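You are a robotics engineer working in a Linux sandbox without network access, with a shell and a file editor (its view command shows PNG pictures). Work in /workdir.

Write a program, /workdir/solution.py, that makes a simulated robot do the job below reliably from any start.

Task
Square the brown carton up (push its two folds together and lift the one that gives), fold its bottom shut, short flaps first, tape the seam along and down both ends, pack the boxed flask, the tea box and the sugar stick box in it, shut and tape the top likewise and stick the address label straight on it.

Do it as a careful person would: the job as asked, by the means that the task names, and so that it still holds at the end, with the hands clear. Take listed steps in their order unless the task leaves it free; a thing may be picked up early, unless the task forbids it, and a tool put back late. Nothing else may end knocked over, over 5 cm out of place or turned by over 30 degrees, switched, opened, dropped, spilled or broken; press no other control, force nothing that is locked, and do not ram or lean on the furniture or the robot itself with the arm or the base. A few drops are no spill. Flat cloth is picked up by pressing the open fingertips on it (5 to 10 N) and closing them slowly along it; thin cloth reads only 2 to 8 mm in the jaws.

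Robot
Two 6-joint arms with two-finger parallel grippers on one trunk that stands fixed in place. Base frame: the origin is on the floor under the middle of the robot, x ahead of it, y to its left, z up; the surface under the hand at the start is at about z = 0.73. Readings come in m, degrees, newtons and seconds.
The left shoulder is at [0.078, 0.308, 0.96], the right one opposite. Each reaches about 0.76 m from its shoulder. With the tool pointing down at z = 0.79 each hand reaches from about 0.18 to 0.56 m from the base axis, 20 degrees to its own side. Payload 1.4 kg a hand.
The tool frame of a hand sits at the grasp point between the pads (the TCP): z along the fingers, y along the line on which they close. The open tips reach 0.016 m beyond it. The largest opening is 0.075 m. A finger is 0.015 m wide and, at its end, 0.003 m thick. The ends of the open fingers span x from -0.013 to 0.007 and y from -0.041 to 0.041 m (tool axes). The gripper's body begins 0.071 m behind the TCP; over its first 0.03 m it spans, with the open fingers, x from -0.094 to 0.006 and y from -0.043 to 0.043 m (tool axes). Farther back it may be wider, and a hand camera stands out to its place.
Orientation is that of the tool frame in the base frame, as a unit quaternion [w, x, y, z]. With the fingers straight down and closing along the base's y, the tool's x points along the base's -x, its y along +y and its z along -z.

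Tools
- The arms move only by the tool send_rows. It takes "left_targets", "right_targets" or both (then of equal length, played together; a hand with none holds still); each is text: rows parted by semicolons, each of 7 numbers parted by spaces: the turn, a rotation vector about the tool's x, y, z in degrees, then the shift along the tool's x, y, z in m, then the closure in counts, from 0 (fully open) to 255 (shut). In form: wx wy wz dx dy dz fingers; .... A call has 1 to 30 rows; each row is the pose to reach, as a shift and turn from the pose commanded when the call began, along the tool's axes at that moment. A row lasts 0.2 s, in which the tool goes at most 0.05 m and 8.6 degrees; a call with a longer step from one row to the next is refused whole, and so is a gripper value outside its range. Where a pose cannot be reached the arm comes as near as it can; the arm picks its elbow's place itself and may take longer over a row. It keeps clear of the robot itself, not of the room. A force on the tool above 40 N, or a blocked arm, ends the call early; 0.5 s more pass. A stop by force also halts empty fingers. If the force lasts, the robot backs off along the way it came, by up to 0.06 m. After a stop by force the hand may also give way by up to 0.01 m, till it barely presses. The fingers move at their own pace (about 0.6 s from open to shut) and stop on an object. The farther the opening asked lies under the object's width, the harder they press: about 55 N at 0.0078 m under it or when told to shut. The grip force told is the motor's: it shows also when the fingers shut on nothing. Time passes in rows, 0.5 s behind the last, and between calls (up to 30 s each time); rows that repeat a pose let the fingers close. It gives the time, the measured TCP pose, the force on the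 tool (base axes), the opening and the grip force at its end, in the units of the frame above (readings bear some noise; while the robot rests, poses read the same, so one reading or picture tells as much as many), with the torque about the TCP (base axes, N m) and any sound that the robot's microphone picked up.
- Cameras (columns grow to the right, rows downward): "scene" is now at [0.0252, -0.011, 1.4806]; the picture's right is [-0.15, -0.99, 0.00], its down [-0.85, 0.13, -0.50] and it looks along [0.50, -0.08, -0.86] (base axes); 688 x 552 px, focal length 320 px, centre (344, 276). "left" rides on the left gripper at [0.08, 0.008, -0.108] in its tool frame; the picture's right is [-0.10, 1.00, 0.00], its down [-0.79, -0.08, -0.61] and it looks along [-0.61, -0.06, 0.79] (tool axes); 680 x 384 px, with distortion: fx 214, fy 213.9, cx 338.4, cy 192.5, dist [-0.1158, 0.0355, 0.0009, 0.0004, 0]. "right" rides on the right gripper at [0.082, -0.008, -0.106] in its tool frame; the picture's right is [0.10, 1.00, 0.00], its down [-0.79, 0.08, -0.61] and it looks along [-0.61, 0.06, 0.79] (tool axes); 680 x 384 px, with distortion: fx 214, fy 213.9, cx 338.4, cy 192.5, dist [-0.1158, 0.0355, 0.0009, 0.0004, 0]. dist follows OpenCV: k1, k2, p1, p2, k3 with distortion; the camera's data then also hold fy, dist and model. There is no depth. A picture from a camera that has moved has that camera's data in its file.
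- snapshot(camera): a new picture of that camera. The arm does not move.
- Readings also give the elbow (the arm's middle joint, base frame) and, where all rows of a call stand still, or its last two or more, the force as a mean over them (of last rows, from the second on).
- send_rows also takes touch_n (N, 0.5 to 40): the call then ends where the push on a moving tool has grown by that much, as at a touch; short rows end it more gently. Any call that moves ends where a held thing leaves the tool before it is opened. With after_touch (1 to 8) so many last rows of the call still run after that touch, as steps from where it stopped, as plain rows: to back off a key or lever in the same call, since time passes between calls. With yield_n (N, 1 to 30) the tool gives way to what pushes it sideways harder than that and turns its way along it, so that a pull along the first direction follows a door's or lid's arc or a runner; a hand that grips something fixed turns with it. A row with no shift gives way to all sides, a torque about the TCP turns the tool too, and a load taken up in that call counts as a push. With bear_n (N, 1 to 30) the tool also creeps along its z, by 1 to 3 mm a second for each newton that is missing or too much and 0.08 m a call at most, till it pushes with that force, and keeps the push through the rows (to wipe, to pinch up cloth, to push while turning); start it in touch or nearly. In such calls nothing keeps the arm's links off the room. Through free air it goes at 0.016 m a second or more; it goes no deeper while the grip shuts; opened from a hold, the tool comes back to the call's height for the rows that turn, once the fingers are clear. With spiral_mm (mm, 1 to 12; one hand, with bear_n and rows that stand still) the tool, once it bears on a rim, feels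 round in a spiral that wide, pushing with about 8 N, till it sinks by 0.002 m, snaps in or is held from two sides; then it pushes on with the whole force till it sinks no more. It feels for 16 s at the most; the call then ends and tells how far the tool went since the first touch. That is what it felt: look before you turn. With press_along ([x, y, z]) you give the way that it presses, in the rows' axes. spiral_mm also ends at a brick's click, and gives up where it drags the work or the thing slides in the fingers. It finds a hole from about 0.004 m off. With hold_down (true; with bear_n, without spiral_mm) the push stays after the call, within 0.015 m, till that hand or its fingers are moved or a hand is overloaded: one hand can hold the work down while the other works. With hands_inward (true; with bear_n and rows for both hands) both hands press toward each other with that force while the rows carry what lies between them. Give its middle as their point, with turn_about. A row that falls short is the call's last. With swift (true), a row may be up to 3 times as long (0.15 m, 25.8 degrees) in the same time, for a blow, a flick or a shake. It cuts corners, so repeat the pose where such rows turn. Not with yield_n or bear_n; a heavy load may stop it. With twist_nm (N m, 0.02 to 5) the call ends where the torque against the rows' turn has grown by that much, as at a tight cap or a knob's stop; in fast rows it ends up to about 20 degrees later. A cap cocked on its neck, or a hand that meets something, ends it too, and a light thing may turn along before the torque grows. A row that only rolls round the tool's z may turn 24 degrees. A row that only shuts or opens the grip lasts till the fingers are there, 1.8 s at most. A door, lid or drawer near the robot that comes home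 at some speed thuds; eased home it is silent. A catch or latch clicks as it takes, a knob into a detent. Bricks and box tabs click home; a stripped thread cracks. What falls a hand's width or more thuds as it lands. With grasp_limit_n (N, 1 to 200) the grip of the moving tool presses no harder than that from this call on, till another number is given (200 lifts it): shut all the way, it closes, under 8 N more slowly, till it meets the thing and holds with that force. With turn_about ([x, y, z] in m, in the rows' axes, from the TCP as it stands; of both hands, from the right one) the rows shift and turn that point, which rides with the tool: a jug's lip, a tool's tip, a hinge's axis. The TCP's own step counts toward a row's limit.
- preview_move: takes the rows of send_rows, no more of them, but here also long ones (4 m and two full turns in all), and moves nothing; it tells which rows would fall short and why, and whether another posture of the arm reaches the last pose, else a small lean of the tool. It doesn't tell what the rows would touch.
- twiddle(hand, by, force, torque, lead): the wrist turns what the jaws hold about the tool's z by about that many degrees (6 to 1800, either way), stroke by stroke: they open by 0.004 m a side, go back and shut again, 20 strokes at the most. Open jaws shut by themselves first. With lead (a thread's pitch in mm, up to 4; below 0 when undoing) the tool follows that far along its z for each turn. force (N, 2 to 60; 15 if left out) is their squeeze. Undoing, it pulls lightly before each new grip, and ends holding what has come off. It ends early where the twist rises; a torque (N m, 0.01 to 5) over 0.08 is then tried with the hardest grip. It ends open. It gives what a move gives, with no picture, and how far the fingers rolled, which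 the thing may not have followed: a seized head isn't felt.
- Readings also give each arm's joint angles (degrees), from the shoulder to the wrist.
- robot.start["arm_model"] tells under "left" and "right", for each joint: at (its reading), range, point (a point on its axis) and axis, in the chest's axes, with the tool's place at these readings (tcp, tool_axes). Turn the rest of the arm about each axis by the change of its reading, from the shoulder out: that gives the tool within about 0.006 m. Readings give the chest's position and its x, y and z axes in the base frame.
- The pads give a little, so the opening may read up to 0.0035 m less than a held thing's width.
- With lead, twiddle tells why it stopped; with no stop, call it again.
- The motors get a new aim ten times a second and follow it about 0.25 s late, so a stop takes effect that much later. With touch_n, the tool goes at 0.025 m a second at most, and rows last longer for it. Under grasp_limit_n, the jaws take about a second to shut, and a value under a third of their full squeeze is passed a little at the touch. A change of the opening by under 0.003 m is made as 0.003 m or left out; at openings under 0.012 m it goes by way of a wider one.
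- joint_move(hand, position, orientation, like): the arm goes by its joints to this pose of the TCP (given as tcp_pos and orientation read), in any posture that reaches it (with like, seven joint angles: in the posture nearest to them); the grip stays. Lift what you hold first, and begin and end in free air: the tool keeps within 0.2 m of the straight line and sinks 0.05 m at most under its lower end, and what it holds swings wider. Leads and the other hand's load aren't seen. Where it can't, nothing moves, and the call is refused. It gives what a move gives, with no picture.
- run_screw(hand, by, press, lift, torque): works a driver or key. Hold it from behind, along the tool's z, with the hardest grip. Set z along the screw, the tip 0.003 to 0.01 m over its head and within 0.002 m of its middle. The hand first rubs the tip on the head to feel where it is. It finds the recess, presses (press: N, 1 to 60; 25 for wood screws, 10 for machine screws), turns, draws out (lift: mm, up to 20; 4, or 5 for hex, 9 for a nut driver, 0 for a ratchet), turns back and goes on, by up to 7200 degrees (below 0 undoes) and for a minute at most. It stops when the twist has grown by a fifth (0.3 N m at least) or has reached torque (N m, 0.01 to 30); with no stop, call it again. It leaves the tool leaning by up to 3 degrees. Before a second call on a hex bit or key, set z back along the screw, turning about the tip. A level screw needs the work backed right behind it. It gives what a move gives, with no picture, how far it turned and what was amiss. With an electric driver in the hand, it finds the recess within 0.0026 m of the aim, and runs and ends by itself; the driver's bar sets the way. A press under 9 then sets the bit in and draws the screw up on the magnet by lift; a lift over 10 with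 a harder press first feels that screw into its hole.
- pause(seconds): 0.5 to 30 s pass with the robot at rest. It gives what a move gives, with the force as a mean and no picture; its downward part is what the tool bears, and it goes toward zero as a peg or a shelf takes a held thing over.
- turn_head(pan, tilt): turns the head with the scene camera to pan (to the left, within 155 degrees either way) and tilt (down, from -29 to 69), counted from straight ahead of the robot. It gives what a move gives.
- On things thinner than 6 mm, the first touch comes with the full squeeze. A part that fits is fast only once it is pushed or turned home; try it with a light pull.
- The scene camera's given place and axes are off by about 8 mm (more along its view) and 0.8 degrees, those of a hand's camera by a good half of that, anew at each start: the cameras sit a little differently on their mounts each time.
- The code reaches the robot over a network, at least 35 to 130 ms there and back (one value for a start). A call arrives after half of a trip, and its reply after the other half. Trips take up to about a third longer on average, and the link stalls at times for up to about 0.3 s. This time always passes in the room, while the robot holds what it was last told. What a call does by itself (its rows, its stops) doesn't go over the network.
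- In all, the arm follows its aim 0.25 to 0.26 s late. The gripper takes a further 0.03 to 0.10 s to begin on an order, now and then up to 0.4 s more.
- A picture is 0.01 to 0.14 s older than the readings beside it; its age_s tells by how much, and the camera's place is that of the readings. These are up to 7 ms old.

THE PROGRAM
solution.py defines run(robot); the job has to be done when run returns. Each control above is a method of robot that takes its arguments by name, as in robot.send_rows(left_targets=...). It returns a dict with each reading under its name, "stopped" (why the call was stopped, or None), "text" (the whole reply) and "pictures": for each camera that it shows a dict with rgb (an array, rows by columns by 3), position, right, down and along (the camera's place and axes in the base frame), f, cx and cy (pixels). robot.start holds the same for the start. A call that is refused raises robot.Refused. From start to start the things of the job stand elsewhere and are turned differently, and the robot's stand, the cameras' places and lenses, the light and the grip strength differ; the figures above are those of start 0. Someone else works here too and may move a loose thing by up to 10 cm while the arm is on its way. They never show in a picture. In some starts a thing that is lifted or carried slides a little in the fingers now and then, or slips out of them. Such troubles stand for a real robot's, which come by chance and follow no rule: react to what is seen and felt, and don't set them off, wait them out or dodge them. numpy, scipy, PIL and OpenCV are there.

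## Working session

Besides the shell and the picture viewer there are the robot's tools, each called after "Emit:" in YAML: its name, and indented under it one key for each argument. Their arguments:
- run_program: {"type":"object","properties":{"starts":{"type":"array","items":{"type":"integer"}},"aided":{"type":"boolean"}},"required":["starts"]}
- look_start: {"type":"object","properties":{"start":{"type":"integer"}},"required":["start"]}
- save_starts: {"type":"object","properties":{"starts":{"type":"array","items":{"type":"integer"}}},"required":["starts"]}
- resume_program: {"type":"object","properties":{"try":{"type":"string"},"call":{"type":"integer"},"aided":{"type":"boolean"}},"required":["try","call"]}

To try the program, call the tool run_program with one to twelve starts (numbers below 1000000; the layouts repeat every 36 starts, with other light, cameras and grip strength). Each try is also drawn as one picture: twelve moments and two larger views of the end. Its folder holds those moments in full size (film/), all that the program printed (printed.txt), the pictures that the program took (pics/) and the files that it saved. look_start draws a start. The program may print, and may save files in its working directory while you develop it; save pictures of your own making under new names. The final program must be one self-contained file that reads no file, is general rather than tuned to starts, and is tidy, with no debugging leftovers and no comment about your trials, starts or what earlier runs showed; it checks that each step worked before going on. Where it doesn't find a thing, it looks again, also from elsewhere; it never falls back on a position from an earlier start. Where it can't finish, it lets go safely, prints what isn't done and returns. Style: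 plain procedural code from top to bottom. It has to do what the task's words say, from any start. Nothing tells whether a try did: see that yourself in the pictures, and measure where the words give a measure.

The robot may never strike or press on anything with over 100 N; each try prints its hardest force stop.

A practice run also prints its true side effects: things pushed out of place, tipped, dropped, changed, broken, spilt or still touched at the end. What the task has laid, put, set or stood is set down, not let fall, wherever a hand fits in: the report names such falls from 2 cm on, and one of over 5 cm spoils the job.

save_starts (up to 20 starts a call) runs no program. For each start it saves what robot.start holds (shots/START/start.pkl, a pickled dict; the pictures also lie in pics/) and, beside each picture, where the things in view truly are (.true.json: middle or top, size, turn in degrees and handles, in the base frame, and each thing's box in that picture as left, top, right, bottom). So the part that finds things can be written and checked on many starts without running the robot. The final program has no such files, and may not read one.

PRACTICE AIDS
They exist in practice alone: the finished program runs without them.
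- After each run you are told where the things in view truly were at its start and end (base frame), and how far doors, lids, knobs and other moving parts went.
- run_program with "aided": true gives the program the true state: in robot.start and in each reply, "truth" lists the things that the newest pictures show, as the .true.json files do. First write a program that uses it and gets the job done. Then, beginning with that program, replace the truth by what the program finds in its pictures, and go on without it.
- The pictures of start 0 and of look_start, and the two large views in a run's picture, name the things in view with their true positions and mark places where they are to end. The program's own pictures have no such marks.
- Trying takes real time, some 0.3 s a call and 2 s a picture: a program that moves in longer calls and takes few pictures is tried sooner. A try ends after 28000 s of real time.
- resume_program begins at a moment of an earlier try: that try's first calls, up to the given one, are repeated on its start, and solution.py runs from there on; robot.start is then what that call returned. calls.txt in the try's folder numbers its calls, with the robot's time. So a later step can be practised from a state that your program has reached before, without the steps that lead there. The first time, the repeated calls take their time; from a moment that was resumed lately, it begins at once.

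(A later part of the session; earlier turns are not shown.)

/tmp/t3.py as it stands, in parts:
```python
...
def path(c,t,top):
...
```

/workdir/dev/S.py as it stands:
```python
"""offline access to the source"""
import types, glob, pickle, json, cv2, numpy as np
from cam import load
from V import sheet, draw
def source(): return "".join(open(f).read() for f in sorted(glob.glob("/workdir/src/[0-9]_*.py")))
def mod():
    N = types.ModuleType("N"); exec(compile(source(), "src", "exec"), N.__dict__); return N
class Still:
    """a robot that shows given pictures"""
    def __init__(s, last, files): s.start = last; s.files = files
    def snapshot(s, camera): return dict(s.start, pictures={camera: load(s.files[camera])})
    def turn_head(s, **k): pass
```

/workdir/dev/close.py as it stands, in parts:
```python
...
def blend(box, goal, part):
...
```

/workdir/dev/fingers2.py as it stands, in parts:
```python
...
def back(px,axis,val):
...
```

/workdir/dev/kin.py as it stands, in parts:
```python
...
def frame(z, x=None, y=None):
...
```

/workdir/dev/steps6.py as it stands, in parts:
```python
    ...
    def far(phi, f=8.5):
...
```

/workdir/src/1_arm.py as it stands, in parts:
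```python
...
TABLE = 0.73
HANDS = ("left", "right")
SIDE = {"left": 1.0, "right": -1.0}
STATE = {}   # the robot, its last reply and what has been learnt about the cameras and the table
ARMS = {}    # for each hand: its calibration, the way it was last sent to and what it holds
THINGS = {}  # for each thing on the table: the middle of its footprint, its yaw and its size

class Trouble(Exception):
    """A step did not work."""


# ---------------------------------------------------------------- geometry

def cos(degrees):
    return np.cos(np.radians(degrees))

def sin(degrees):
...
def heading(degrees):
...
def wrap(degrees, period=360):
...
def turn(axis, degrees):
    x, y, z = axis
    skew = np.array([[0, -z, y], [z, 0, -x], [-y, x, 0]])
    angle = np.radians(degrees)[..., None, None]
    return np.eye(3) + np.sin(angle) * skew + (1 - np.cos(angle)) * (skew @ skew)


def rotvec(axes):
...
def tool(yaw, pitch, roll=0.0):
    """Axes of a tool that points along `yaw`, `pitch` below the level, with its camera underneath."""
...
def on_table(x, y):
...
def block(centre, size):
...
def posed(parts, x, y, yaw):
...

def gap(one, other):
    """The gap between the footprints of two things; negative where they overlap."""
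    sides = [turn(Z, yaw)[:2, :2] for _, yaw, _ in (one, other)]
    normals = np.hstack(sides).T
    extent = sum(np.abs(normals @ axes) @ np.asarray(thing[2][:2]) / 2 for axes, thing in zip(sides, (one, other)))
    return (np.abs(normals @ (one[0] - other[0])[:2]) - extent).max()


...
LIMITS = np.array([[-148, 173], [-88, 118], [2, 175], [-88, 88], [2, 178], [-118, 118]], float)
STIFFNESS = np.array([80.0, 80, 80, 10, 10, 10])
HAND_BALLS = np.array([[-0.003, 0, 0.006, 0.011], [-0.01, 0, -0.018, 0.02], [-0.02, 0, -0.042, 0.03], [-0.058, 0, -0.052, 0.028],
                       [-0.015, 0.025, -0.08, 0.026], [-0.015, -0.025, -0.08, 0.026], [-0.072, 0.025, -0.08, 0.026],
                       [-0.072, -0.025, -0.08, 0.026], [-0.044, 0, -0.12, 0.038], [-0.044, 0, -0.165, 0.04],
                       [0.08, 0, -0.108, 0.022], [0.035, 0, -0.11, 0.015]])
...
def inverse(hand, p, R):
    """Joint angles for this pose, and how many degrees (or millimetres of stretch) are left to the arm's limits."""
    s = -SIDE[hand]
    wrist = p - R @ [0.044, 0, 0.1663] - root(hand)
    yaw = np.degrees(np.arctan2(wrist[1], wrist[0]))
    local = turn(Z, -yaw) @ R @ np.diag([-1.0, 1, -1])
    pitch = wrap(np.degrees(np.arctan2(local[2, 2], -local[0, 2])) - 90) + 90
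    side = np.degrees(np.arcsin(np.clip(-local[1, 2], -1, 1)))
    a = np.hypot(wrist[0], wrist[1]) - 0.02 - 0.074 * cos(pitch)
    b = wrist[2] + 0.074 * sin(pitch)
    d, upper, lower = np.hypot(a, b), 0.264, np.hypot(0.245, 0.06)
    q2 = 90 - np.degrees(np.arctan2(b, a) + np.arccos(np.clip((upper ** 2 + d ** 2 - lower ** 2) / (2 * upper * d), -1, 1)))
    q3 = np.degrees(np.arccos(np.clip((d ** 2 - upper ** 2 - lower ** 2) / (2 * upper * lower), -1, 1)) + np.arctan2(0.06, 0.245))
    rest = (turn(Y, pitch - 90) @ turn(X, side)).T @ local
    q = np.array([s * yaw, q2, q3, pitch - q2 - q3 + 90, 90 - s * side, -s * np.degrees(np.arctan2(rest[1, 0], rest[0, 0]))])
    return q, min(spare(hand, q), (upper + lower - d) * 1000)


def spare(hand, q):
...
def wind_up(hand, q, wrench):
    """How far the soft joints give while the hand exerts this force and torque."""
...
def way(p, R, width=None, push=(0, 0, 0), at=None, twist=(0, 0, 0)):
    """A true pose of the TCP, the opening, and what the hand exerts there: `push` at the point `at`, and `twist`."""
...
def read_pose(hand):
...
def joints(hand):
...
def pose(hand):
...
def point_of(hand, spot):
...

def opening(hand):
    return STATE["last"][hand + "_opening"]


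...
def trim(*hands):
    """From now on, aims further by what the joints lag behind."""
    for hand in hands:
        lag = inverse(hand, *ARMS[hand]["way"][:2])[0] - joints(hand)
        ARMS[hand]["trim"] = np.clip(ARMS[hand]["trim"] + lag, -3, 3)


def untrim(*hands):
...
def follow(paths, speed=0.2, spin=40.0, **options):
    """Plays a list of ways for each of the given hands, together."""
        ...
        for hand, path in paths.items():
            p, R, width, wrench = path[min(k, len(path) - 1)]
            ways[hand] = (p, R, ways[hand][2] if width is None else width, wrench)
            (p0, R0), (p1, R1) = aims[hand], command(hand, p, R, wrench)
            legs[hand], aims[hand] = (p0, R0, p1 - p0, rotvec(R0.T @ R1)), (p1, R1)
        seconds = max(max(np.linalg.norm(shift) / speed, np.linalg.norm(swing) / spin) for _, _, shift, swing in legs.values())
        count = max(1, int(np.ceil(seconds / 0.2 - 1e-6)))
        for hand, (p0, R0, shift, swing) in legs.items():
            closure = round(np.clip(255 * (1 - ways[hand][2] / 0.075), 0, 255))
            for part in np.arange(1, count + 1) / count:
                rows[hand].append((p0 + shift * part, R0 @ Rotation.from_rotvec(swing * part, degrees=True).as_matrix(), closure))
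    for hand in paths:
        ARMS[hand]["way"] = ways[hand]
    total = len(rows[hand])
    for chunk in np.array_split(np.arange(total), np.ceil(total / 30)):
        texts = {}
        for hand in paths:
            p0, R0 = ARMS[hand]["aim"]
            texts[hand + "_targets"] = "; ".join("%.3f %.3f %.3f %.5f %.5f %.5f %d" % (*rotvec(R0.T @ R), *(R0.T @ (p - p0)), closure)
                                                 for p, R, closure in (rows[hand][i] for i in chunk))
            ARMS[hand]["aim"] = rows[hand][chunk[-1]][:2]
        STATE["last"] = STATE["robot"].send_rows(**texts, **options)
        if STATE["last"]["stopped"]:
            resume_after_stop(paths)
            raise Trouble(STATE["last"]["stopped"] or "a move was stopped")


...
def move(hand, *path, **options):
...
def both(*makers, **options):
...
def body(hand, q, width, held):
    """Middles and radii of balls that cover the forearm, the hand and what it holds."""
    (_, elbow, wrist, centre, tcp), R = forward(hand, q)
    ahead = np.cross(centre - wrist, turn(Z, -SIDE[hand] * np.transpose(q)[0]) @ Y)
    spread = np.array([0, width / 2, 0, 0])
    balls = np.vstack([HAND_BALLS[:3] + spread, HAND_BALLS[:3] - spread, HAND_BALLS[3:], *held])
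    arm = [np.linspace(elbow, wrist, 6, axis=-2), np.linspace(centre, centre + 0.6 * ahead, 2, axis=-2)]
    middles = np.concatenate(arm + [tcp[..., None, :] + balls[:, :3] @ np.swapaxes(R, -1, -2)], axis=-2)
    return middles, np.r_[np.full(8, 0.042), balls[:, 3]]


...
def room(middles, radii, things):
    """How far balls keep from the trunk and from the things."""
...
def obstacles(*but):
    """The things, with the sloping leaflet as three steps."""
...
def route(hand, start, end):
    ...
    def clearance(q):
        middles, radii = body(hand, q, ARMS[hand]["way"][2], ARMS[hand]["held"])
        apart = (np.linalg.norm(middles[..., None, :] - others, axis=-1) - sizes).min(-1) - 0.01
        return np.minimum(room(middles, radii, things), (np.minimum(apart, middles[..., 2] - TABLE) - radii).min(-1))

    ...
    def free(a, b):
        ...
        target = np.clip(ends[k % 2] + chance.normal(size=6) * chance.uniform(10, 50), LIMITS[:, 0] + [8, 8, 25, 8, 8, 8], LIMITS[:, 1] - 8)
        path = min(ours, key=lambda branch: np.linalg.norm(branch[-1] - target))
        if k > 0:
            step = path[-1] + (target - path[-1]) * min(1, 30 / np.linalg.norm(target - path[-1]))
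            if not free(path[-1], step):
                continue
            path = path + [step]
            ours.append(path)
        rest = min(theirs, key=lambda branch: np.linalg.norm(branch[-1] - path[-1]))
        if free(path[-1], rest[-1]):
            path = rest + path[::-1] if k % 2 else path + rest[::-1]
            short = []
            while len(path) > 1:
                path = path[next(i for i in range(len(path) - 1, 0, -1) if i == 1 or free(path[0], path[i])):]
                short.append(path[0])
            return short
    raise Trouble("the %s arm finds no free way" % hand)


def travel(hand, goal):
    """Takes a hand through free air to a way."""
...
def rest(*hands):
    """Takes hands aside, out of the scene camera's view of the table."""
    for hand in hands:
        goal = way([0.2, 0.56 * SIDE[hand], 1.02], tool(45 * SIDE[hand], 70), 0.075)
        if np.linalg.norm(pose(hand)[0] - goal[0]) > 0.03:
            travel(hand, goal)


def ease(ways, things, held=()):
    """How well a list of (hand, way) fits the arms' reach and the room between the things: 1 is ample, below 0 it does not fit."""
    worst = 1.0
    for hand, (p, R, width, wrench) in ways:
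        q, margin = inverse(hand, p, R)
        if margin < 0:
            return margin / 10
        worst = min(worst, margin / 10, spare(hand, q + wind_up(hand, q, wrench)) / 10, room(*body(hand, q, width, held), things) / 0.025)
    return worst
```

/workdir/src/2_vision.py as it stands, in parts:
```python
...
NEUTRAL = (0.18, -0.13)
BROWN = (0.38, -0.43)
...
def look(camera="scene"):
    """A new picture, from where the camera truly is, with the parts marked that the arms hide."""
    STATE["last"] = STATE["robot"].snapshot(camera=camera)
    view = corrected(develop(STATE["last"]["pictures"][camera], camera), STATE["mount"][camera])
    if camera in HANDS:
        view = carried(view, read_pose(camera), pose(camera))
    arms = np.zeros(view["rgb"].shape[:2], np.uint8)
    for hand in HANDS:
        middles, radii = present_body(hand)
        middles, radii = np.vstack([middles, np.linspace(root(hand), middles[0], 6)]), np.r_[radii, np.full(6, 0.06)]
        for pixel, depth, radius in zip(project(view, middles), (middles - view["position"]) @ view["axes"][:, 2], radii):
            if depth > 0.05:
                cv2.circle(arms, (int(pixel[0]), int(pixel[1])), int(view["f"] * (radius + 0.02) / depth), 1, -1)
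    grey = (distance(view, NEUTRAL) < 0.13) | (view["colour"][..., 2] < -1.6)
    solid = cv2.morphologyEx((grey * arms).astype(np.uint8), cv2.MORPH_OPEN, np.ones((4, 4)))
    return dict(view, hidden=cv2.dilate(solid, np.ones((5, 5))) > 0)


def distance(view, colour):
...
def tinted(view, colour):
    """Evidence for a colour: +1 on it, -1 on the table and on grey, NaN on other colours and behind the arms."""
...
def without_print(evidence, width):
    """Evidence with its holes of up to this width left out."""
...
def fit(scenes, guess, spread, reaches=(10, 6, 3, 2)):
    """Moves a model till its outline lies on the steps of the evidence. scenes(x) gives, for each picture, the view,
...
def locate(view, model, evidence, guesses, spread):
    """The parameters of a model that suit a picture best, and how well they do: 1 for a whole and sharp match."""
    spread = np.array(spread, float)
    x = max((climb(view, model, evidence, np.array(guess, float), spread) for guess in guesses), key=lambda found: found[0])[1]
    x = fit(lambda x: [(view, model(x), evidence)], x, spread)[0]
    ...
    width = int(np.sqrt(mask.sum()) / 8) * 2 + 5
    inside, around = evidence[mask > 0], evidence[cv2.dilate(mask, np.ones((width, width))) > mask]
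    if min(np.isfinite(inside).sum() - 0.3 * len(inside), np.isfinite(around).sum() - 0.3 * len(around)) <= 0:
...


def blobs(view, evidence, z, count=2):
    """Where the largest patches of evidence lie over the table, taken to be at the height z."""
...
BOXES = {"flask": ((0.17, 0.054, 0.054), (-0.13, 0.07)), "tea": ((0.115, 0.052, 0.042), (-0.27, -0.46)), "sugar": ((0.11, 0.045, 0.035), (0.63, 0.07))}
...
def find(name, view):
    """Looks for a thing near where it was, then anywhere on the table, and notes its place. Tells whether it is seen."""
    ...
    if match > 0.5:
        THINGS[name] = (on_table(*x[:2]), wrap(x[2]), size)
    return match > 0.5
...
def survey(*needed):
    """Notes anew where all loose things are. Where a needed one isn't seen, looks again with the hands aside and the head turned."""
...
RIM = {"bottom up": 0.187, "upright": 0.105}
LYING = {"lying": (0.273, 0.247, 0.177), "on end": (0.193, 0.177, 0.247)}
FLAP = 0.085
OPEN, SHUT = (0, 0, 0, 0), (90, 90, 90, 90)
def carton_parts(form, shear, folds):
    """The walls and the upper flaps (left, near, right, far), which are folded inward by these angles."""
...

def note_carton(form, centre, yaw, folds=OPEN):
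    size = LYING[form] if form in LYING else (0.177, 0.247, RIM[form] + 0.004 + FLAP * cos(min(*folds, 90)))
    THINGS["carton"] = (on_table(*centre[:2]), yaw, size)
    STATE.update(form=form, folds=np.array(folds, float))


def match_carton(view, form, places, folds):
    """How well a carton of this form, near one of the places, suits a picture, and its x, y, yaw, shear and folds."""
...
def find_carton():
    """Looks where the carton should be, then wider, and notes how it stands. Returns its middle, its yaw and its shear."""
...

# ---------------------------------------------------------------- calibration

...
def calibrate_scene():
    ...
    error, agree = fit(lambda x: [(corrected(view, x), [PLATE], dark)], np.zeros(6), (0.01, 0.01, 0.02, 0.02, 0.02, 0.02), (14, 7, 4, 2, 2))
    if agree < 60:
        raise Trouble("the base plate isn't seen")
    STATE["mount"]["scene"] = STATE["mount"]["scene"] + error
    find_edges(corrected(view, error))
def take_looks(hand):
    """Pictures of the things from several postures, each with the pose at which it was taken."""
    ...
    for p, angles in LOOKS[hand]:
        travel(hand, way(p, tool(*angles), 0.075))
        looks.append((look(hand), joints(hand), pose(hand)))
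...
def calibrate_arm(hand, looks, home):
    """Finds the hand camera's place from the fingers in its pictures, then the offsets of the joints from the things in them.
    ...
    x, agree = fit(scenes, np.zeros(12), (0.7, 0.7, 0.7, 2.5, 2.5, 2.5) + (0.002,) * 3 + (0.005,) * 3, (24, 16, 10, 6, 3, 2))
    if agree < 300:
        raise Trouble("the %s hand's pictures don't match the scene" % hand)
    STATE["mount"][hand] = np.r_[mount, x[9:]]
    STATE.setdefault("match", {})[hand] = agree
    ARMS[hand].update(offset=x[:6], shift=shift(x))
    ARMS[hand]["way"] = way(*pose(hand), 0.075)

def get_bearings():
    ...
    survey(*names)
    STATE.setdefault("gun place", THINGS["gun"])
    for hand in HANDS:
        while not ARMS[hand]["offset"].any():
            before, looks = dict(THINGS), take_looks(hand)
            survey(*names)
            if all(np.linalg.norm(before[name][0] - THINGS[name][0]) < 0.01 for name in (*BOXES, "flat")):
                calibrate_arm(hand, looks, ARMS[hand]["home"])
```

View /workdir/v/a.png

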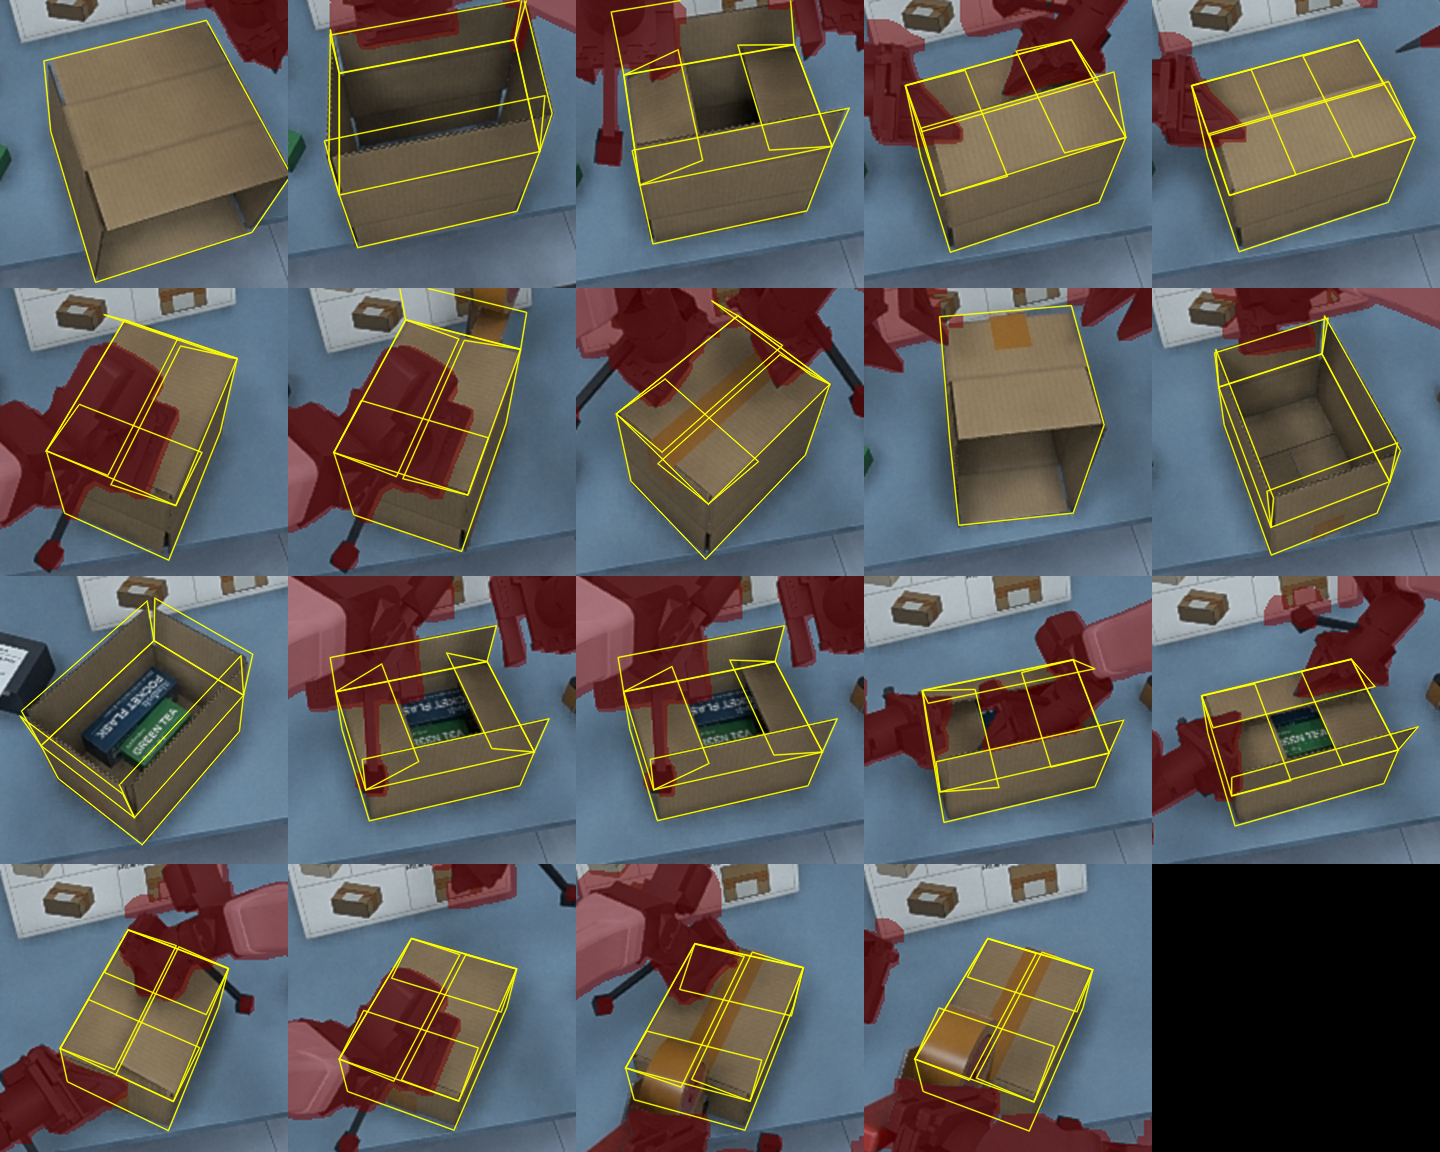

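```bash
cd /workdir
grep -v "T:" runs/076_start22/printed.txt | cut -c1-190; grep -h "last\|taken\|pull\|flat\|held\|edge" runs/077_start22/printed.txt | cut -c1-200
```

```text
pinch t=339.3 | r p=[0.35,-0.1,0.99] e=[5,3,17] r=[1.8,-3.0,-0.3] F=[0,0,3] o=0.0059 
[ 0.4416 -0.0399  0.782 ] 56.0
grip boxed flask t=359.2 | l p=[0.389,0.388,0.775] e=[-3,1,-2] r=[-0.4,-0.1,-0.0] F=[4,0,1] o=0.0549 
lifted t=360.6 | l p=[0.389,0.388,0.842] e=[-3,1,-5] r=[-0.3,-0.1,0.2] F=[1,0,-3] o=0.0535 
[ 0.4416 -0.0399  0.782 ] 56.0
over t=367.5 | l p=[0.447,-0.045,0.996] e=[-1,-1,11] r=[-0.9,-1.2,-0.4] F=[-4,2,-3] o=0.0532 
in t=370.6 | l p=[0.472,-0.028,0.858] e=[1,4,7] r=[0.1,-0.4,-0.2] F=[0,0,0] o=0.0532 
aside t=373.1 | l p=[0.484,-0.007,0.801] e=[1,7,4] r=[1.3,-0.1,-0.6] F=[0,0,-1] o=0.0532 
down t=374.4 | l p=[0.484,-0.011,0.792] e=[2,6,5] r=[0.8,-0.4,0.3] F=[-3,3,4] o=0.0532 
{'name': 'boxed flask', 'centre': [0.496, 0.006, 0.764], 'size': [0.17, 0.054, 0.054], 'yaw': 140.0, 'tilt': 0, 'foot_top_z': [0.737, 0.792]}
grip tea box t=390.4 | l p=[0.48,0.151,0.763] e=[-1,0,-2] r=[0.1,0.4,0.2] F=[0,0,0] o=0.0518 
lifted t=392.0 | l p=[0.48,0.15,0.827] e=[-2,-1,-8] r=[0.0,0.9,0.1] F=[-2,0,-2] o=0.0510 
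[ 0.4438 -0.0234  0.784 ] 51.0
over t=398.7 | l p=[0.464,-0.04,0.984] e=[-2,1,9] r=[-0.6,-0.8,-0.4] F=[-4,4,-3] o=0.0510 
in t=401.7 | l p=[0.462,-0.061,0.867] e=[17,-7,30] r=[-2.3,-4.7,0.7] F=[0,1,5] o=0.0510 
aside t=404.3 | l p=[0.465,-0.046,0.79] e=[4,-11,7] r=[-2.2,-1.2,0.2] F=[0,-2,1] o=0.0510 
down t=405.4 | l p=[0.467,-0.047,0.784] e=[8,-10,11] r=[-2.6,-1.8,0.2] F=[1,-1,3] o=0.0510 
{'name': 'tea box', 'centre': [0.459, -0.035, 0.758], 'size': [0.115, 0.052, 0.042], 'yaw': -46.0, 'tilt': 3, 'foot_top_z': [0.734, 0.782]}
grip sugar stick box t=420.4 | l p=[0.492,0.301,0.757] e=[1,-1,-1] r=[-0.2,-0.2,0.4] F=[0,-1,1] o=0.0448 
lifted t=422.0 | l p=[0.489,0.301,0.82] e=[-2,-1,-8] r=[-0.3,0.7,0.3] F=[0,-1,-2] o=0.0448 
[ 0.4446 -0.0206  0.783 ] 44.0
over t=427.6 | l p=[0.449,-0.027,0.972] e=[-1,0,7] r=[-0.5,-0.6,-0.5] F=[1,0,0] o=0.0445 
in t=431.1 | l p=[0.445,-0.089,0.831] e=[0,1,-1] r=[0.2,-0.1,0.0] F=[-7,5,-1] o=0.0445 
aside t=433.2 | l p=[0.449,-0.097,0.793] e=[4,-7,16] r=[-1.6,-1.1,-0.2] F=[1,-2,2] o=0.0445 
down t=434.3 | l p=[0.451,-0.097,0.789] e=[4,-9,21] r=[-1.9,-1.1,-0.1] F=[-4,1,5] o=0.0442 
{'name': 'sugar stick box', 'centre': [0.449, -0.095, 0.756], 'size': [0.11, 0.045, 0.035], 'yaw': 132.0, 'tilt': 0, 'foot_top_z': [0.738, 0.773]}
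pull t=459.5 | l p=[0.428,-0.022,0.905] e=[0,8,-2] r=[0.1,-0.2,2.6] F=[-4,3,0] o=0.0039 | r p=[0.449,-0.269,0.907] e=[0,3,1] r=[1.1,0.8,0.3] F=[3,3,0] o=0.0031 
edge t=489.4 | r p=[0.414,-0.091,0.838] e=[-1,-1,-2] r=[-0.3,0.2,0.2] F=[0,0,4] o=0.0000 
last t=501.2 | l p=[0.457,-0.038,0.852] e=[-4,2,-6] r=[-1.3,4.9,-0.2] F=[-2,2,9] o=0.0028 
taken t=505.1 | l p=[0.457,-0.038,0.852] e=[-4,2,-6] r=[-1.8,4.9,-0.0] F=[2,0,3] o=0.0028 | r p=[0.48,-0.152,0.873] e=[1,-3,1] r=[-0.9,0.6,-0.1] F=[-3,0,7] o=0.0000 
flat t=508.1 | r p=[0.475,-0.152,0.855] e=[-4,-2,-7] r=[-1.3,2.0,0.1] F=[-2,2,5] o=0.0000 
last t=519.9 | l p=[0.416,-0.046,0.866] e=[-1,4,7] r=[0.6,2.1,0.8] F=[-2,3,7] o=0.0025 
held t=523.5 | l p=[0.415,-0.046,0.867] e=[-2,3,7] r=[0.5,2.1,0.6] F=[0,2,6] o=0.0025 | r p=[0.46,-0.252,0.979] e=[4,0,1] r=[0.5,0.4,-0.1] F=[-1,1,-1] o=0.0750 
flat t=540.4 | r p=[0.487,-0.119,0.85] e=[-4,1,9] r=[0.3,0.6,0.2] F=[-2,0,18] o=0.0000 
held t=550.3 | l p=[0.369,-0.06,0.847] e=[-12,3,-9] r=[0.3,3.1,-0.3] F=[-1,1,15] o=0.0437 | r p=[0.575,-0.175,0.965] e=[2,0,4] r=[0.1,-0.2,-0.0] F=[-6,-1,-2] o=0.0000 
```

```bash
cd /workdir && python3 - <<'E'
p='src/1_arm.py'; s=open(p).read()
s=s.replace('''class Trouble(Exception):
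    """A step did not work."""
''','''class Trouble(Exception):
    """A step did not work."""


def check(worked, complaint):
    if not worked:
        raise Trouble(complaint)
''')
s=s.replace('''def gap(one, other):''','''def blend(one, other, part):
    """The place, a middle and a yaw, part of the way from one to another."""
    return one[0] + (other[0] - one[0]) * part, one[1] + (other[1] - one[1]) * part


def apart(one, other):
    """How far two places differ, with a degree counted as two millimetres."""
    return np.hypot(np.linalg.norm((one[0] - other[0])[:2]), 0.002 * wrap(one[1] - other[1], 180))


def gap(one, other):''')
s=s.replace('''STIFFNESS = np.array([80.0, 80, 80, 10, 10, 10])
''','''STIFFNESS = np.array([80.0, 80, 80, 10, 10, 10])
TIP = np.array([0, 0, 0.016])
WIDE = 0.075
''')
s=s.replace('''def opening(hand):''','''def lag(hand):
    """How far the TCP is from where it was sent."""
    return pose(hand)[0] - ARMS[hand]["way"][0]


def skew(hand):
    """By how much the tool is turned from where it was sent."""
    return np.linalg.norm(rotvec(pose(hand)[1] @ ARMS[hand]["way"][1].T))


def opening(hand):''')
s=s.replace("    skew = np.array([[0, -z, y], [z, 0, -x], [-y, x, 0]])","    cross = np.array([[0, -z, y], [z, 0, -x], [-y, x, 0]])")
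s=s.replace("np.sin(angle) * skew + (1 - np.cos(angle)) * (skew @ skew)","np.sin(angle) * cross + (1 - np.cos(angle)) * (cross @ cross)")
s=s.replace('''        lag = inverse(hand, *ARMS[hand]["way"][:2])[0] - joints(hand)
        ARMS[hand]["trim"] = np.clip(ARMS[hand]["trim"] + lag, -3, 3)''','''        behind = inverse(hand, *ARMS[hand]["way"][:2])[0] - joints(hand)
        ARMS[hand]["trim"] = np.clip(ARMS[hand]["trim"] + behind, -3, 3)''')
s=s.replace('raise Trouble(STATE["last"]["stopped"] or "a move was stopped")','raise Trouble(STATE["last"]["stopped"])')
s=s.replace('''    middles = np.concatenate(arm + [tcp[..., None, :] + balls[:, :3] @ np.swapaxes(R, -1, -2)], axis=-2)
    return middles, np.r_[np.full(8, 0.042), balls[:, 3]]''','''    middles = np.concatenate(arm + [tcp[..., None, :] + balls[:, :3] @ np.swapaxes(R, -1, -2)], axis=-2)
    return middles, np.r_[np.full(8, 0.042), balls[:, 3]]''')
s=s.replace("        apart = (np.linalg.norm(middles[..., None, :] - others","        between = (np.linalg.norm(middles[..., None, :] - others").replace("np.minimum(apart, middles","np.minimum(between, middles")
s=s.replace("        rest = min(theirs,","        other = min(theirs,").replace("if free(path[-1], rest[-1]):\n            path = rest + path[::-1] if k % 2 else path + rest[::-1]","if free(path[-1], other[-1]):\n            path = other + path[::-1] if k % 2 else path + other[::-1]")
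s=s.replace("    rest = (turn(Y, pitch - 90) @ turn(X, side)).T @ local","    roll = (turn(Y, pitch - 90) @ turn(X, side)).T @ local").replace("np.arctan2(rest[1, 0], rest[0, 0])","np.arctan2(roll[1, 0], roll[0, 0])")
s=s.replace("tool(45 * SIDE[hand], 70), 0.075)","tool(45 * SIDE[hand], 70), WIDE)").replace("ways[hand][2] / 0.075","ways[hand][2] / WIDE")
i=s.index("def ease(")
s=s[:i]+'''def ease(hand, ways, things, held=()):
    """How well ways suit the arm's reach and the room between the things: 1 is ample, below 0 they don't fit."""
    worst = 1.0
    for p, R, width, wrench in ways:
        q, margin = inverse(hand, p, R)
        if margin < 0:
            return margin / 10
        middles, radii = body(hand, q, width, held)
        camera = (p + R @ HAND_BALLS[10, :3])[2] - HAND_BALLS[10, 3] - TABLE
        worst = min(worst, margin / 10, spare(hand, q + wind_up(hand, q, wrench)) / 10, min(room(middles, radii, things), camera) / 0.02)
    return worst


'''
open(p,'w').write(s)

p='src/2_vision.py'; s=open(p).read()
s=s.replace('''    inside, around = evidence[mask > 0], evidence[cv2.dilate(mask, np.ones((width, width))) > mask]''','''    band = np.ones((width, width))
    inside, around = evidence[mask > cv2.erode(mask, band)], evidence[cv2.dilate(mask, band) > mask]''')
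s=s.replace("tool(*angles), 0.075)","tool(*angles), WIDE)").replace("way(*pose(hand), 0.075)","way(*pose(hand), WIDE)")
i=s.index("def match_carton("); j=s.index("# ---------------------------------------------------------------- calibration")
s=s[:i]+'''def find_carton(folds=None, loose=4):
    """Looks for the carton where it should be, then wider, and notes how it stands. Its flaps should be within about
    `loose` of `folds`. Returns the middle of its rim (of its footprint while it lies) and its yaw."""
    form, (centre, yaw, size) = STATE["form"], THINGS["carton"]
    folds = STATE["folds"] if folds is None else folds
    spread = (0.02, 0.02, 12, 2 if "bottom" in STATE["taped"] else 15 if form == "lying" else 5) + (loose,) * 4
    for wide in (False, True):
        view = look()
        evidence, places = tinted(view, BROWN), [(*centre[:2], yaw)]
        if wide:
            places += [(*spot, yaw + more) for spot in blobs(view, evidence, TABLE + size[2] / 2, 1) for more in (-30, 0, 30)]
        x, match = locate(view, lambda x: posed(carton_parts(form, x[3], x[4:]), *x[:3]), evidence,
                          [(*place, 0, *folds) for place in places], spread)
        STATE.setdefault("match", {})["carton"] = match
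        if match > 0.7:
            note_carton(form, (x[:2], x[2]), x[4:])
            STATE["shear"] = x[3]
            return on_rim(form, THINGS["carton"])
    raise Trouble("the carton isn't seen " + form)


'''+s[j:]
s=s.replace('''def note_carton(form, centre, yaw, folds=OPEN):
    size = LYING[form] if form in LYING else (0.177, 0.247, RIM[form] + 0.004 + FLAP * cos(min(*folds, 90)))
    THINGS["carton"] = (on_table(*centre[:2]), yaw, size)
    STATE.update(form=form, folds=np.array(folds, float))
''','''def carton_at(form, place, folds=OPEN):
    size = LYING[form] if form in LYING else (0.177, 0.247, RIM[form] + 0.004 + FLAP * cos(min(*folds, 90)))
    return on_table(*place[0][:2]), place[1], size


def note_carton(form, place, folds=OPEN):
    THINGS["carton"] = carton_at(form, place, folds)
    STATE.update(form=form, folds=np.array(folds, float))


def on_rim(form, place):
    return on_table(*place[0][:2]) + RIM.get(form, 0) * Z, place[1]
''')
s=s.replace('''    if agree < 60:
        raise Trouble("the base plate isn't seen")
''','''    check(agree > 60, "the base plate isn't seen")
''').replace('''    if agree < 300:
        raise Trouble("the %s hand's pictures don't match the scene" % hand)
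''','''    check(agree > 300, "the %s hand's pictures don't match the scene" % hand)
''')
s=s.replace('''    STATE.setdefault("gun place", THINGS["gun"])
    for hand in HANDS:
        while not ARMS[hand]["offset"].any():
            before, looks = dict(THINGS), take_looks(hand)
            survey(*names)
            if all(np.linalg.norm(before[name][0] - THINGS[name][0]) < 0.01 for name in (*BOXES, "flat")):
                calibrate_arm(hand, looks, ARMS[hand]["home"])
''','''    for hand in HANDS:
        if not ARMS[hand]["offset"].any():
            before, looks = dict(THINGS), take_looks(hand)
            survey(*names)
            check(all(apart(before[name], THINGS[name]) < 0.015 for name in (*BOXES, "flat")), "something was moved")
            calibrate_arm(hand, looks, ARMS[hand]["home"])
''')
s=s.replace("        THINGS[name] = (on_table(*x[:2]), wrap(x[2]), size)","        THINGS[name] = (on_table(*x[:2]), wrap(x[2]), size)")
open(p,'w').write(s)
E
cat > src/3_things.py <<'E'
# ---------------------------------------------------------------- moving loose things

# A grasp is a thing's name with the TCP's place and the tool's axes in the thing's own frame.
WEIGHT = {"flask": 2.5, "tea": 0.7, "sugar": 1.0, "gun": 3.8}
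GUN_BALLS = np.array([[0.033, 0.0075, 0.029, 0.06], [0.1, -0.035, 0.029, 0.036], [0.135, -0.045, 0.029, 0.03],
                      [-0.09, -0.018, 0.029, 0.02], [-0.135, -0.018, 0.029, 0.02]])
HANDLE = np.array([-0.052, -0.018, 0.026])
FOR_TAPING = ("gun", HANDLE, tool(180, 105))


def box_grasp(name, pitch, ahead):
    return name, np.array([ahead, 0, THINGS[name][2][2] - 0.004]), tool(0, pitch)


def holding(grasp, origin, axes, width=0.0, borne=1.0, push=(0, 0, 0), at=(0, 0, 0)):
    """The way that puts a grasped thing's frame at `origin`, bears part of its weight and pushes at its point `at`."""
    name, spot, grip = grasp
    weight, balance = borne * WEIGHT[name] * Z, np.array([0.02 * (name == "gun"), 0, 0.025])
    twist = np.cross(axes @ (balance - spot), weight) + np.cross(axes @ (at - spot), push)
    return way(origin + axes @ spot, axes @ grip, width, weight + push, twist=twist)


def over(grasp, place, rise, width=0.0, borne=0.0):
    return holding(grasp, place[0] + rise * Z, turn(Z, place[1]), width, borne)


def cover(grasp):
    """Balls, in the tool's axes, that cover a grasped thing."""
    name, spot, grip = grasp
    balls = GUN_BALLS
    if name in BOXES:
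        length, width, height = THINGS[name][2]
        balls = np.array([[x, 0, height / 2, 0.65 * width] for x in np.linspace(-0.5, 0.5, 4) * (length - width)])
    return [np.c_[(balls[:, :3] - spot) @ grip, balls[:, 3]]]


def grasp_ease(hand, grasp, place, things):
    return ease(hand, [over(grasp, place, rise, WIDE) for rise in (0, 0.06)], things)


def pick_up(hand, grasp, yaw):
    """Takes a thing, whose yaw is counted as `yaw`, and lifts it a little."""
    name = grasp[0]
    place = THINGS[name] = (THINGS[name][0], yaw, THINGS[name][2])
    travel(hand, over(grasp, place, 0.06, WIDE))
    check(find(name, look(hand)) and apart(place, THINGS[name]) < 0.025, "the %s isn't where it was" % name)
    place = THINGS[name]
    move(hand, over(grasp, place, 0.04, WIDE), speed=0.1)
    trim(hand)
    move(hand, over(grasp, place, 0, WIDE), speed=0.08)
    check(lag(hand)[2] < 0.01, "the fingers don't get down beside the " + name)
    move(hand, over(grasp, place, 0), grasp_limit_n=200 if name == "gun" else 14)
    check(opening(hand) > 0.015, "the %s isn't in the jaws" % name)
    ARMS[hand].update(held=cover(grasp), grasp=grasp, source=THINGS.pop(name))
    move(hand, over(grasp, place, 0.01, borne=1), over(grasp, place, 0.05, borne=1), speed=0.08)


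def put_down(hand, place):
    grasp = ARMS[hand]["grasp"]
    travel(hand, over(grasp, place, 0.05, borne=1))
    move(hand, over(grasp, place, 0.02, borne=1), speed=0.1)
    trim(hand)
    move(hand, over(grasp, place, 0, borne=1), over(grasp, place, -0.004), speed=0.05)
    width = min(opening(hand) + 0.025, WIDE)
    ARMS[hand]["held"] = []
    THINGS[grasp[0]] = (*place[:2], ARMS[hand]["source"][2])
    move(hand, over(grasp, place, 0, width))
    move(hand, over(grasp, place, 0.07, width), speed=0.1)


def shift_gun(goal):
    """Moves the gun from its handle's end, from where the wrist can turn it far."""
    things = obstacles("gun")
    grasps = [("gun", HANDLE, tool(0, pitch)) for pitch in (65, 75, 55, 85, 45, 95, 38)]
    grasp = max(grasps, key=lambda grasp: min(grasp_ease("right", grasp, place, things) for place in (THINGS["gun"], goal)))
    pick_up("right", grasp, THINGS["gun"][1])
    put_down("right", goal)


def dragging(place, top, rise=0.0, push=(0, 0, 0)):
    R, tip = tool(place[1], 80), on_table(*place[0][:2]) + (top + rise) * Z
    return way(tip - R @ TIP, R, WIDE, push, tip)


def drag(start, goal, top, press):
    """Slides the carton over the table with the open fingertips pressed on its top."""
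    travel("right", dragging(start, top, 0.05))
    move("right", dragging(start, top, 0.015), speed=0.08)
    trim("right")
    shift = (goal[0] - start[0]) * [1, 1, 0]
    pull = 0.45 * press * shift / max(np.linalg.norm(shift), 0.02)
    move("right", dragging(start, top), dragging(start, top, 0, -press * Z), speed=0.05)
    move("right", *[dragging(blend(start, goal, part), top, 0, pull - press * Z) for part in (0, 0.25, 0.5, 0.75, 1)], speed=0.06, spin=20)
    move("right", dragging(goal, top, 0, -press * Z), dragging(goal, top), dragging(goal, top, 0.06), speed=0.08)


E
cat > src/4_erect.py <<'E'
# ---------------------------------------------------------------- squaring and turning the carton

SPAN = 0.41
FINGER_SIDE = np.array([0, 0.007, 0.006])


def at_left_fold(flat, out=0.0, rise=0.0, push=0.0, down=0.0):
    centre, yaw = flat[:2]
    R = turn(Z, yaw) @ turn(X, -47) @ turn(Y, -20) @ tool(0, 90)
    tip = centre + (SPAN / 2 + out) * heading(yaw + 90) + rise * Z
    return way(tip - R @ TIP, R, 0, -push * heading(yaw + 90) - down * Z)


def at_right_fold(flat, span, tilt, lean, push=0.0, slope=0.0):
    """The side of the shut fingers `span` from the left fold, on a line tilted up from the table, pushing toward it."""
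    centre, yaw = flat[:2]
    v = heading(yaw + 90)
    R = turn(Z, yaw) @ turn(X, -lean) @ turn(Y, -np.interp(lean, (20, 40), (8, 22))) @ tool(0, 90)
    point = centre + (SPAN / 2 - span * cos(tilt)) * v + (0.008 + span * sin(tilt)) * Z
    return way(point - R @ FINGER_SIDE, R, 0, push * (cos(tilt + slope) * v - sin(tilt + slope) * Z), point)


def opened_to(flat, angle):
    """Leads the right fold to where the walls stand at this angle."""
    across, up = 0.237 + 0.167 * cos(angle), 0.167 * sin(angle)
    tilt = np.degrees(np.arctan2(up, across))
    return at_right_fold(flat, np.hypot(across, up), tilt, np.interp(angle, (70, 105, 125), (15, 33, 40)), 3,
                         np.interp(angle, (90, 120), (0, 85 - tilt)))


def tube_of(flat):
    return flat[0] + 0.085 * heading(flat[1] + 90), flat[1]


def squaring_ease(flat, things):
    return min(ease("left", [at_left_fold(flat, 0.02), at_left_fold(flat, 0.02, 0.08), at_left_fold(flat, 0, 0, 9, 9)], things),
               ease("right", [at_right_fold(flat, SPAN + 0.025, 0, -15), at_right_fold(flat, SPAN, 30, 21, 28),
                              opened_to(flat, 105), opened_to(flat, 150)], things))


def pop_open(flat):
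    """Pushes the two folds together and lifts the right one till the walls part. Returns where the carton then lies."""
    yaw, v = flat[1], heading(flat[1] + 90)
    travel("left", at_left_fold(flat, 0.02, 0.06))
    travel("right", at_right_fold(flat, SPAN + 0.025, 8, -15))
    follow({"left": [at_left_fold(flat, 0.02, 0.02)], "right": [at_right_fold(flat, SPAN + 0.025, 3, -15)]}, speed=0.1, grasp_limit_n=200)
    trim(*HANDS)
    follow({"left": [at_left_fold(flat, 0.02, 0, 0, 3)], "right": [at_right_fold(flat, SPAN + 0.025, -0.3, -15)]}, speed=0.04)
    follow({"left": [at_left_fold(flat, 0, 0, 4, 4)], "right": [at_right_fold(flat, SPAN, -0.3, -15, 6, 8)]}, speed=0.04)
    untrim(*HANDS)
    fold = point_of("right", FINGER_SIDE) + SPAN * v
    out = (point_of("left", TIP) - fold) @ v
    check(-0.015 < out < 0.03, "the fingers aren't at the folds")
    flat = (flat[0] + ((fold - flat[0]) @ v - SPAN / 2) * v, yaw)
    follow({"left": [at_left_fold(flat, out, 0, 4, 4)],
            "right": [at_right_fold(flat, SPAN, tilt, 1.2 * tilt - 15, 6, -4) for tilt in range(5, 31, 5)]}, speed=0.1)
    for push in range(12, 34, 3):
        follow({"left": [at_left_fold(flat, out, 0, 0.3 * push, 3 + 0.2 * push)] * 6,
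                "right": [at_right_fold(flat, SPAN, 30, 21, push)] * 6}, speed=0.08)
        if np.linalg.norm(point_of("right", FINGER_SIDE) - fold) < SPAN - 0.03:
            follow({"left": [at_left_fold(flat, out, 0, 2, 3)], "right": [opened_to(flat, angle) for angle in (80, 90, 105)]}, speed=0.06)
            move("left", at_left_fold(flat, out), at_left_fold(flat, 0.06, 0.04), at_left_fold(flat, 0.16, 0.18))
            return flat
    follow({"left": [at_left_fold(flat, out, 0, 4, 4)], "right": [at_right_fold(flat, SPAN, tilt, 1.2 * tilt - 15, 6) for tilt in (30, 15, 0)]}, speed=0.1)
    raise Trouble("the folds don't give")


def square_carton():
    prepare("flat")
    if apart(THINGS["flat"], PLAN["square"]) > 0.02:
        drag(THINGS["flat"], PLAN["square"], 0.012, 5)
        THINGS["flat"] = (*PLAN["square"], THINGS["flat"][2])
        rest("right")
        survey("flat")
    flat = pop_open(THINGS["flat"])
    del THINGS["flat"]
    note_carton("lying", tube_of(flat))
    move("right", *[opened_to(flat, angle) for angle in (*range(110, 151, 10), *range(140, 80, -10))], speed=0.06)
    p, R = pose("right")
    move("right", way(p - 0.05 * heading(flat[1] + 90) + 0.05 * Z, R), speed=0.08)
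    rest(*HANDS)
    find_carton()
    check(abs(STATE["shear"]) < 20, "the carton isn't square")


def standing_up(form, start, goal, swing, k, pitch, flap, part, rise=0.0, back=0.0, width=0.0):
    """The right hand on the upper near flap of a lying carton, which is tipped by `k` about its far lower edge while that
    edge slides `part` of the way. The hand is pitched by `pitch` and swung by `swing`, the flap raised by `flap`."""
    depth, _, high = LYING[form]
    high -= 0.004
    foot, yaw = blend((on_table(*start[0][:2]) + depth / 2 * heading(start[1]), start[1]), (goal[0] - high / 2 * heading(goal[1]), goal[1]), part)
    hinge = (depth - FLAP) * (sin(k) * Z - cos(k) * X) + high * (cos(k) * Z + sin(k) * X)
    p = foot + rise * Z + turn(Z, yaw) @ (hinge + (0.07 + back) * (sin(flap) * Z - cos(flap) * X))
    return way(p, turn(Z, yaw) @ turn(Y, pitch) @ tool(swing, 0, -90), width, 0.5 * Z * (k > 0))


def standing_ease(form, start, goal, things):
    """How well the right hand can stand the carton up, and its best swing for that."""
    stages = ((0, 22, 0, 0, 0, 0.05, 0.06), (0, 22, 0, 0), (40, 40, 40, 0.4), (78, 66, 66, 1), (90, 54, 88, 1, 0, 0.05, WIDE))
    return max((ease("right", [standing_up(form, start, goal, swing, *stage) for stage in stages], things) - abs(swing - 20) / 300, swing)
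               for swing in (0, 10, 20, 35))


def stand_up(goal):
    """Pinches the upper near flap and stands the carton on its far end. `goal` has the yaw of the way it tips."""
    form, start = STATE["form"], find_carton()
    swing = standing_ease(form, start, goal, obstacles("carton"))[1]

    def at(*stage):
        return standing_up(form, start, goal, swing, *stage)

    travel("right", at(0, 22, 0, 0, 0, 0.05, 0.06))
    move("right", at(0, 22, 0, 0, 0, 0, 0.06), speed=0.1)
    move("right", at(0, 22, 0, 0), grasp_limit_n=15)
    check(opening("right") > 0.0015, "the flap isn't in the jaws")
    move("right", at(22, 22, 22, 0, 0.004), at(40, 40, 40, 0.4, 0.012), at(55, 55, 55, 0.8, 0.012), at(64, 64, 64, 1, 0.008), speed=0.12, spin=30)
    move("right", at(66, 66, 66, 1, -0.002), at(78, 66, 66, 1, -0.002), speed=0.06, spin=25)
    note_carton(*(("bottom up", goal) if form == "lying" else ("upright", (goal[0], goal[1] + 90))))
    move("right", *[at(78, 66, 72, 1, 0, 0, 0.02)] * 2, at(84, 64, 84, 1, 0, 0, 0.03), at(90, 62, 92, 1, 0, 0, 0.04),
         at(90, 62, 86, 1, 0, 0, WIDE), at(90, 54, 88, 1, 0, 0.05, WIDE), speed=0.06)
    rest("right")
    find_carton()


def stand_bottom_up():
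    prepare()
    stand_up(PLAN["shut bottom up"])


def tumbling(hand, start, goal, k, out=0.0, rise=0.0, push=0.0):
    """A hand's outer finger on a long wall at the near end of the bottom-up carton, which is tipped by `k` toward its far end."""
    side = SIDE[hand]
    near, yaw = blend((on_table(*start[0][:2]) + 0.1 * heading(start[1] + 90), start[1] - 90), (goal[0] + 0.04 * heading(goal[1]), goal[1]), min(k / 70, 1))
    outward = side * heading(yaw + 90)
    R = turn(Z, yaw) @ turn(Y, np.interp(k, (0, 90), (22, 84) if side > 0 else (44, 76)) - 90) @ turn(X, -side * 42) @ tool(0, 90)
    tip = near + (0.2235 * sin(k) + 0.128 * cos(k) + rise) * Z + (0.0885 + out) * outward
    return way(tip - R @ [-0.003, side * WIDE / 2, 0.016], R, WIDE, -push * outward + 0.4 * Z * (k > 0), tip)


def tumbling_ease(start, goal, things):
    stages = ((0, 0.07, 0.07), (0, 0, 0, 5), (45, 0, 0, 5), (90, 0, 0.04, 5), (90, 0.05, 0.03))
    return min(ease(hand, [tumbling(hand, start, goal, *stage) for stage in stages], things) for hand in HANDS)


def lay_on_end():
    """Lifts the near end of the bottom-up carton between both hands till it hangs, and sets it down on its far end."""
    prepare()
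    start, goal = find_carton(), PLAN["on end"]

    def at(*stage):
        return lambda hand: tumbling(hand, start, goal, *stage)

    for hand in HANDS:
        travel(hand, at(0, 0.07, 0.07)(hand))
    both(at(0, 0.04), at(0, 0.015), speed=0.12, grasp_limit_n=200)
    trim(*HANDS)
    both(at(0, 0, 0, 5), speed=0.06)
    both(*[at(k, 0, rise, 5) for k, rise in ((10, 0.005), (25, 0.005), (45, 0.005), (60, 0.012), (90, 0.04))], speed=0.08, spin=30)
    both(at(90, 0, -0.008, 5), speed=0.06)
    untrim(*HANDS)
    both(at(90), at(90, 0.02), at(90, 0.05, 0.03), speed=0.1)
    note_carton("on end", goal)
    rest(*HANDS)
    find_carton()


def stand_upright():
    prepare()
    stand_up((PLAN["pack"][0], PLAN["pack"][1] - 90))


E
cat > src/5_close.py <<'E'
# ---------------------------------------------------------------- folding the flaps

# A `box` is the middle of the standing carton's rim and its yaw. Places on it are counted along the seam toward the hand's
# own end, across it toward the far wall, and up from the rim.
LAST = 72


def at_box(hand, box, place, toe, lean, spin=0, width=0.0, spot=(0.003, 0, 0.016), push=(0, 0, 0), twist=0.0):
    """The hand's `spot` at a place on the box; the tool points down, toed toward the middle and leant toward the far wall."""
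    centre, yaw = box
    axes = np.column_stack([SIDE[hand] * heading(yaw + 90), heading(yaw), Z])
    R = turn(Z, yaw) @ turn(Y, -lean) @ turn(X, -SIDE[hand] * toe) @ tool(spin, 90)
    point = centre + axes @ place
    return way(point - R @ spot, R, width, axes @ push, point, -twist * heading(yaw + 90))


def on_short_flap(hand, box, up, width, pull=0.0):
    return at_box(hand, box, (0.1218, -0.01, up), 0, 35, 0, width, push=(pull, 0, 0))


def behind_short_flap(hand, box, angle, radius, push=0.0, off=0.004):
    """The inner finger on the outside of a short flap that is folded by `angle`."""
    place = (0.1218 + off * cos(angle) - radius * sin(angle), -0.01, radius * cos(angle) + off * sin(angle) - 0.0045)
    return at_box(hand, box, place, 0, 35, 0, WIDE, (0.003, -SIDE[hand] * 0.0395, 0.016), (-push * cos(angle), 0, -push * sin(angle)))


def on_long_flap(box, side, angle, width=0.0, down=4.0, twist=0.45, out=0.0, rise=0.0):
    """The left hand pinching the end of the far (1) or near (-1) long flap, which is folded by `angle`."""
    place = (0.09 + out, side * (0.085 - 0.062 * sin(angle) + 0.002 * cos(angle)), 0.062 * cos(angle) + 0.002 * sin(angle) + rise)
    return at_box("left", box, place, 68 if side > 0 else 62, side * angle, -90, width, push=(0, 0, -down), twist=side * twist)


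def edge_on(box, place, toe, lean, down=0.0, back=0.0):
    """The right hand with the long edge of its shut fingers underneath, along the seam."""
    return at_box("right", box, place, toe, lean, -90, spot=(-0.013, 0, 0.016), push=(0, -back, -down))


def on_far_flap(box, up, down=0.0):
    return edge_on(box, (0.01, 0.022, up), 32, np.interp(up, (0.02, 0.1), (0, 12)), down, 0.2 * down)


def across(box, up, down=0.0, along=-0.02):
    """The right hand's long edge across the seam."""
    R, seam = tool(box[1], 46), box[0] + (0.004 + up) * Z + along * heading(box[1] + 90)
    return way(seam + 0.035 * heading(box[1]) - R @ [-0.013, 0, 0.016], R, 0.0, -down * Z, seam)


def astride(box, up, down=0.0, out=0.0, brace=0.0):
    """The left hand with a fingertip on each long flap."""
    return at_box("left", box, (0.095 + out, 0, up), 45, 0, -90, 0.044, (0.007, 0, 0.016), (-brace, 0, -down))


def folding_ease(box, things):
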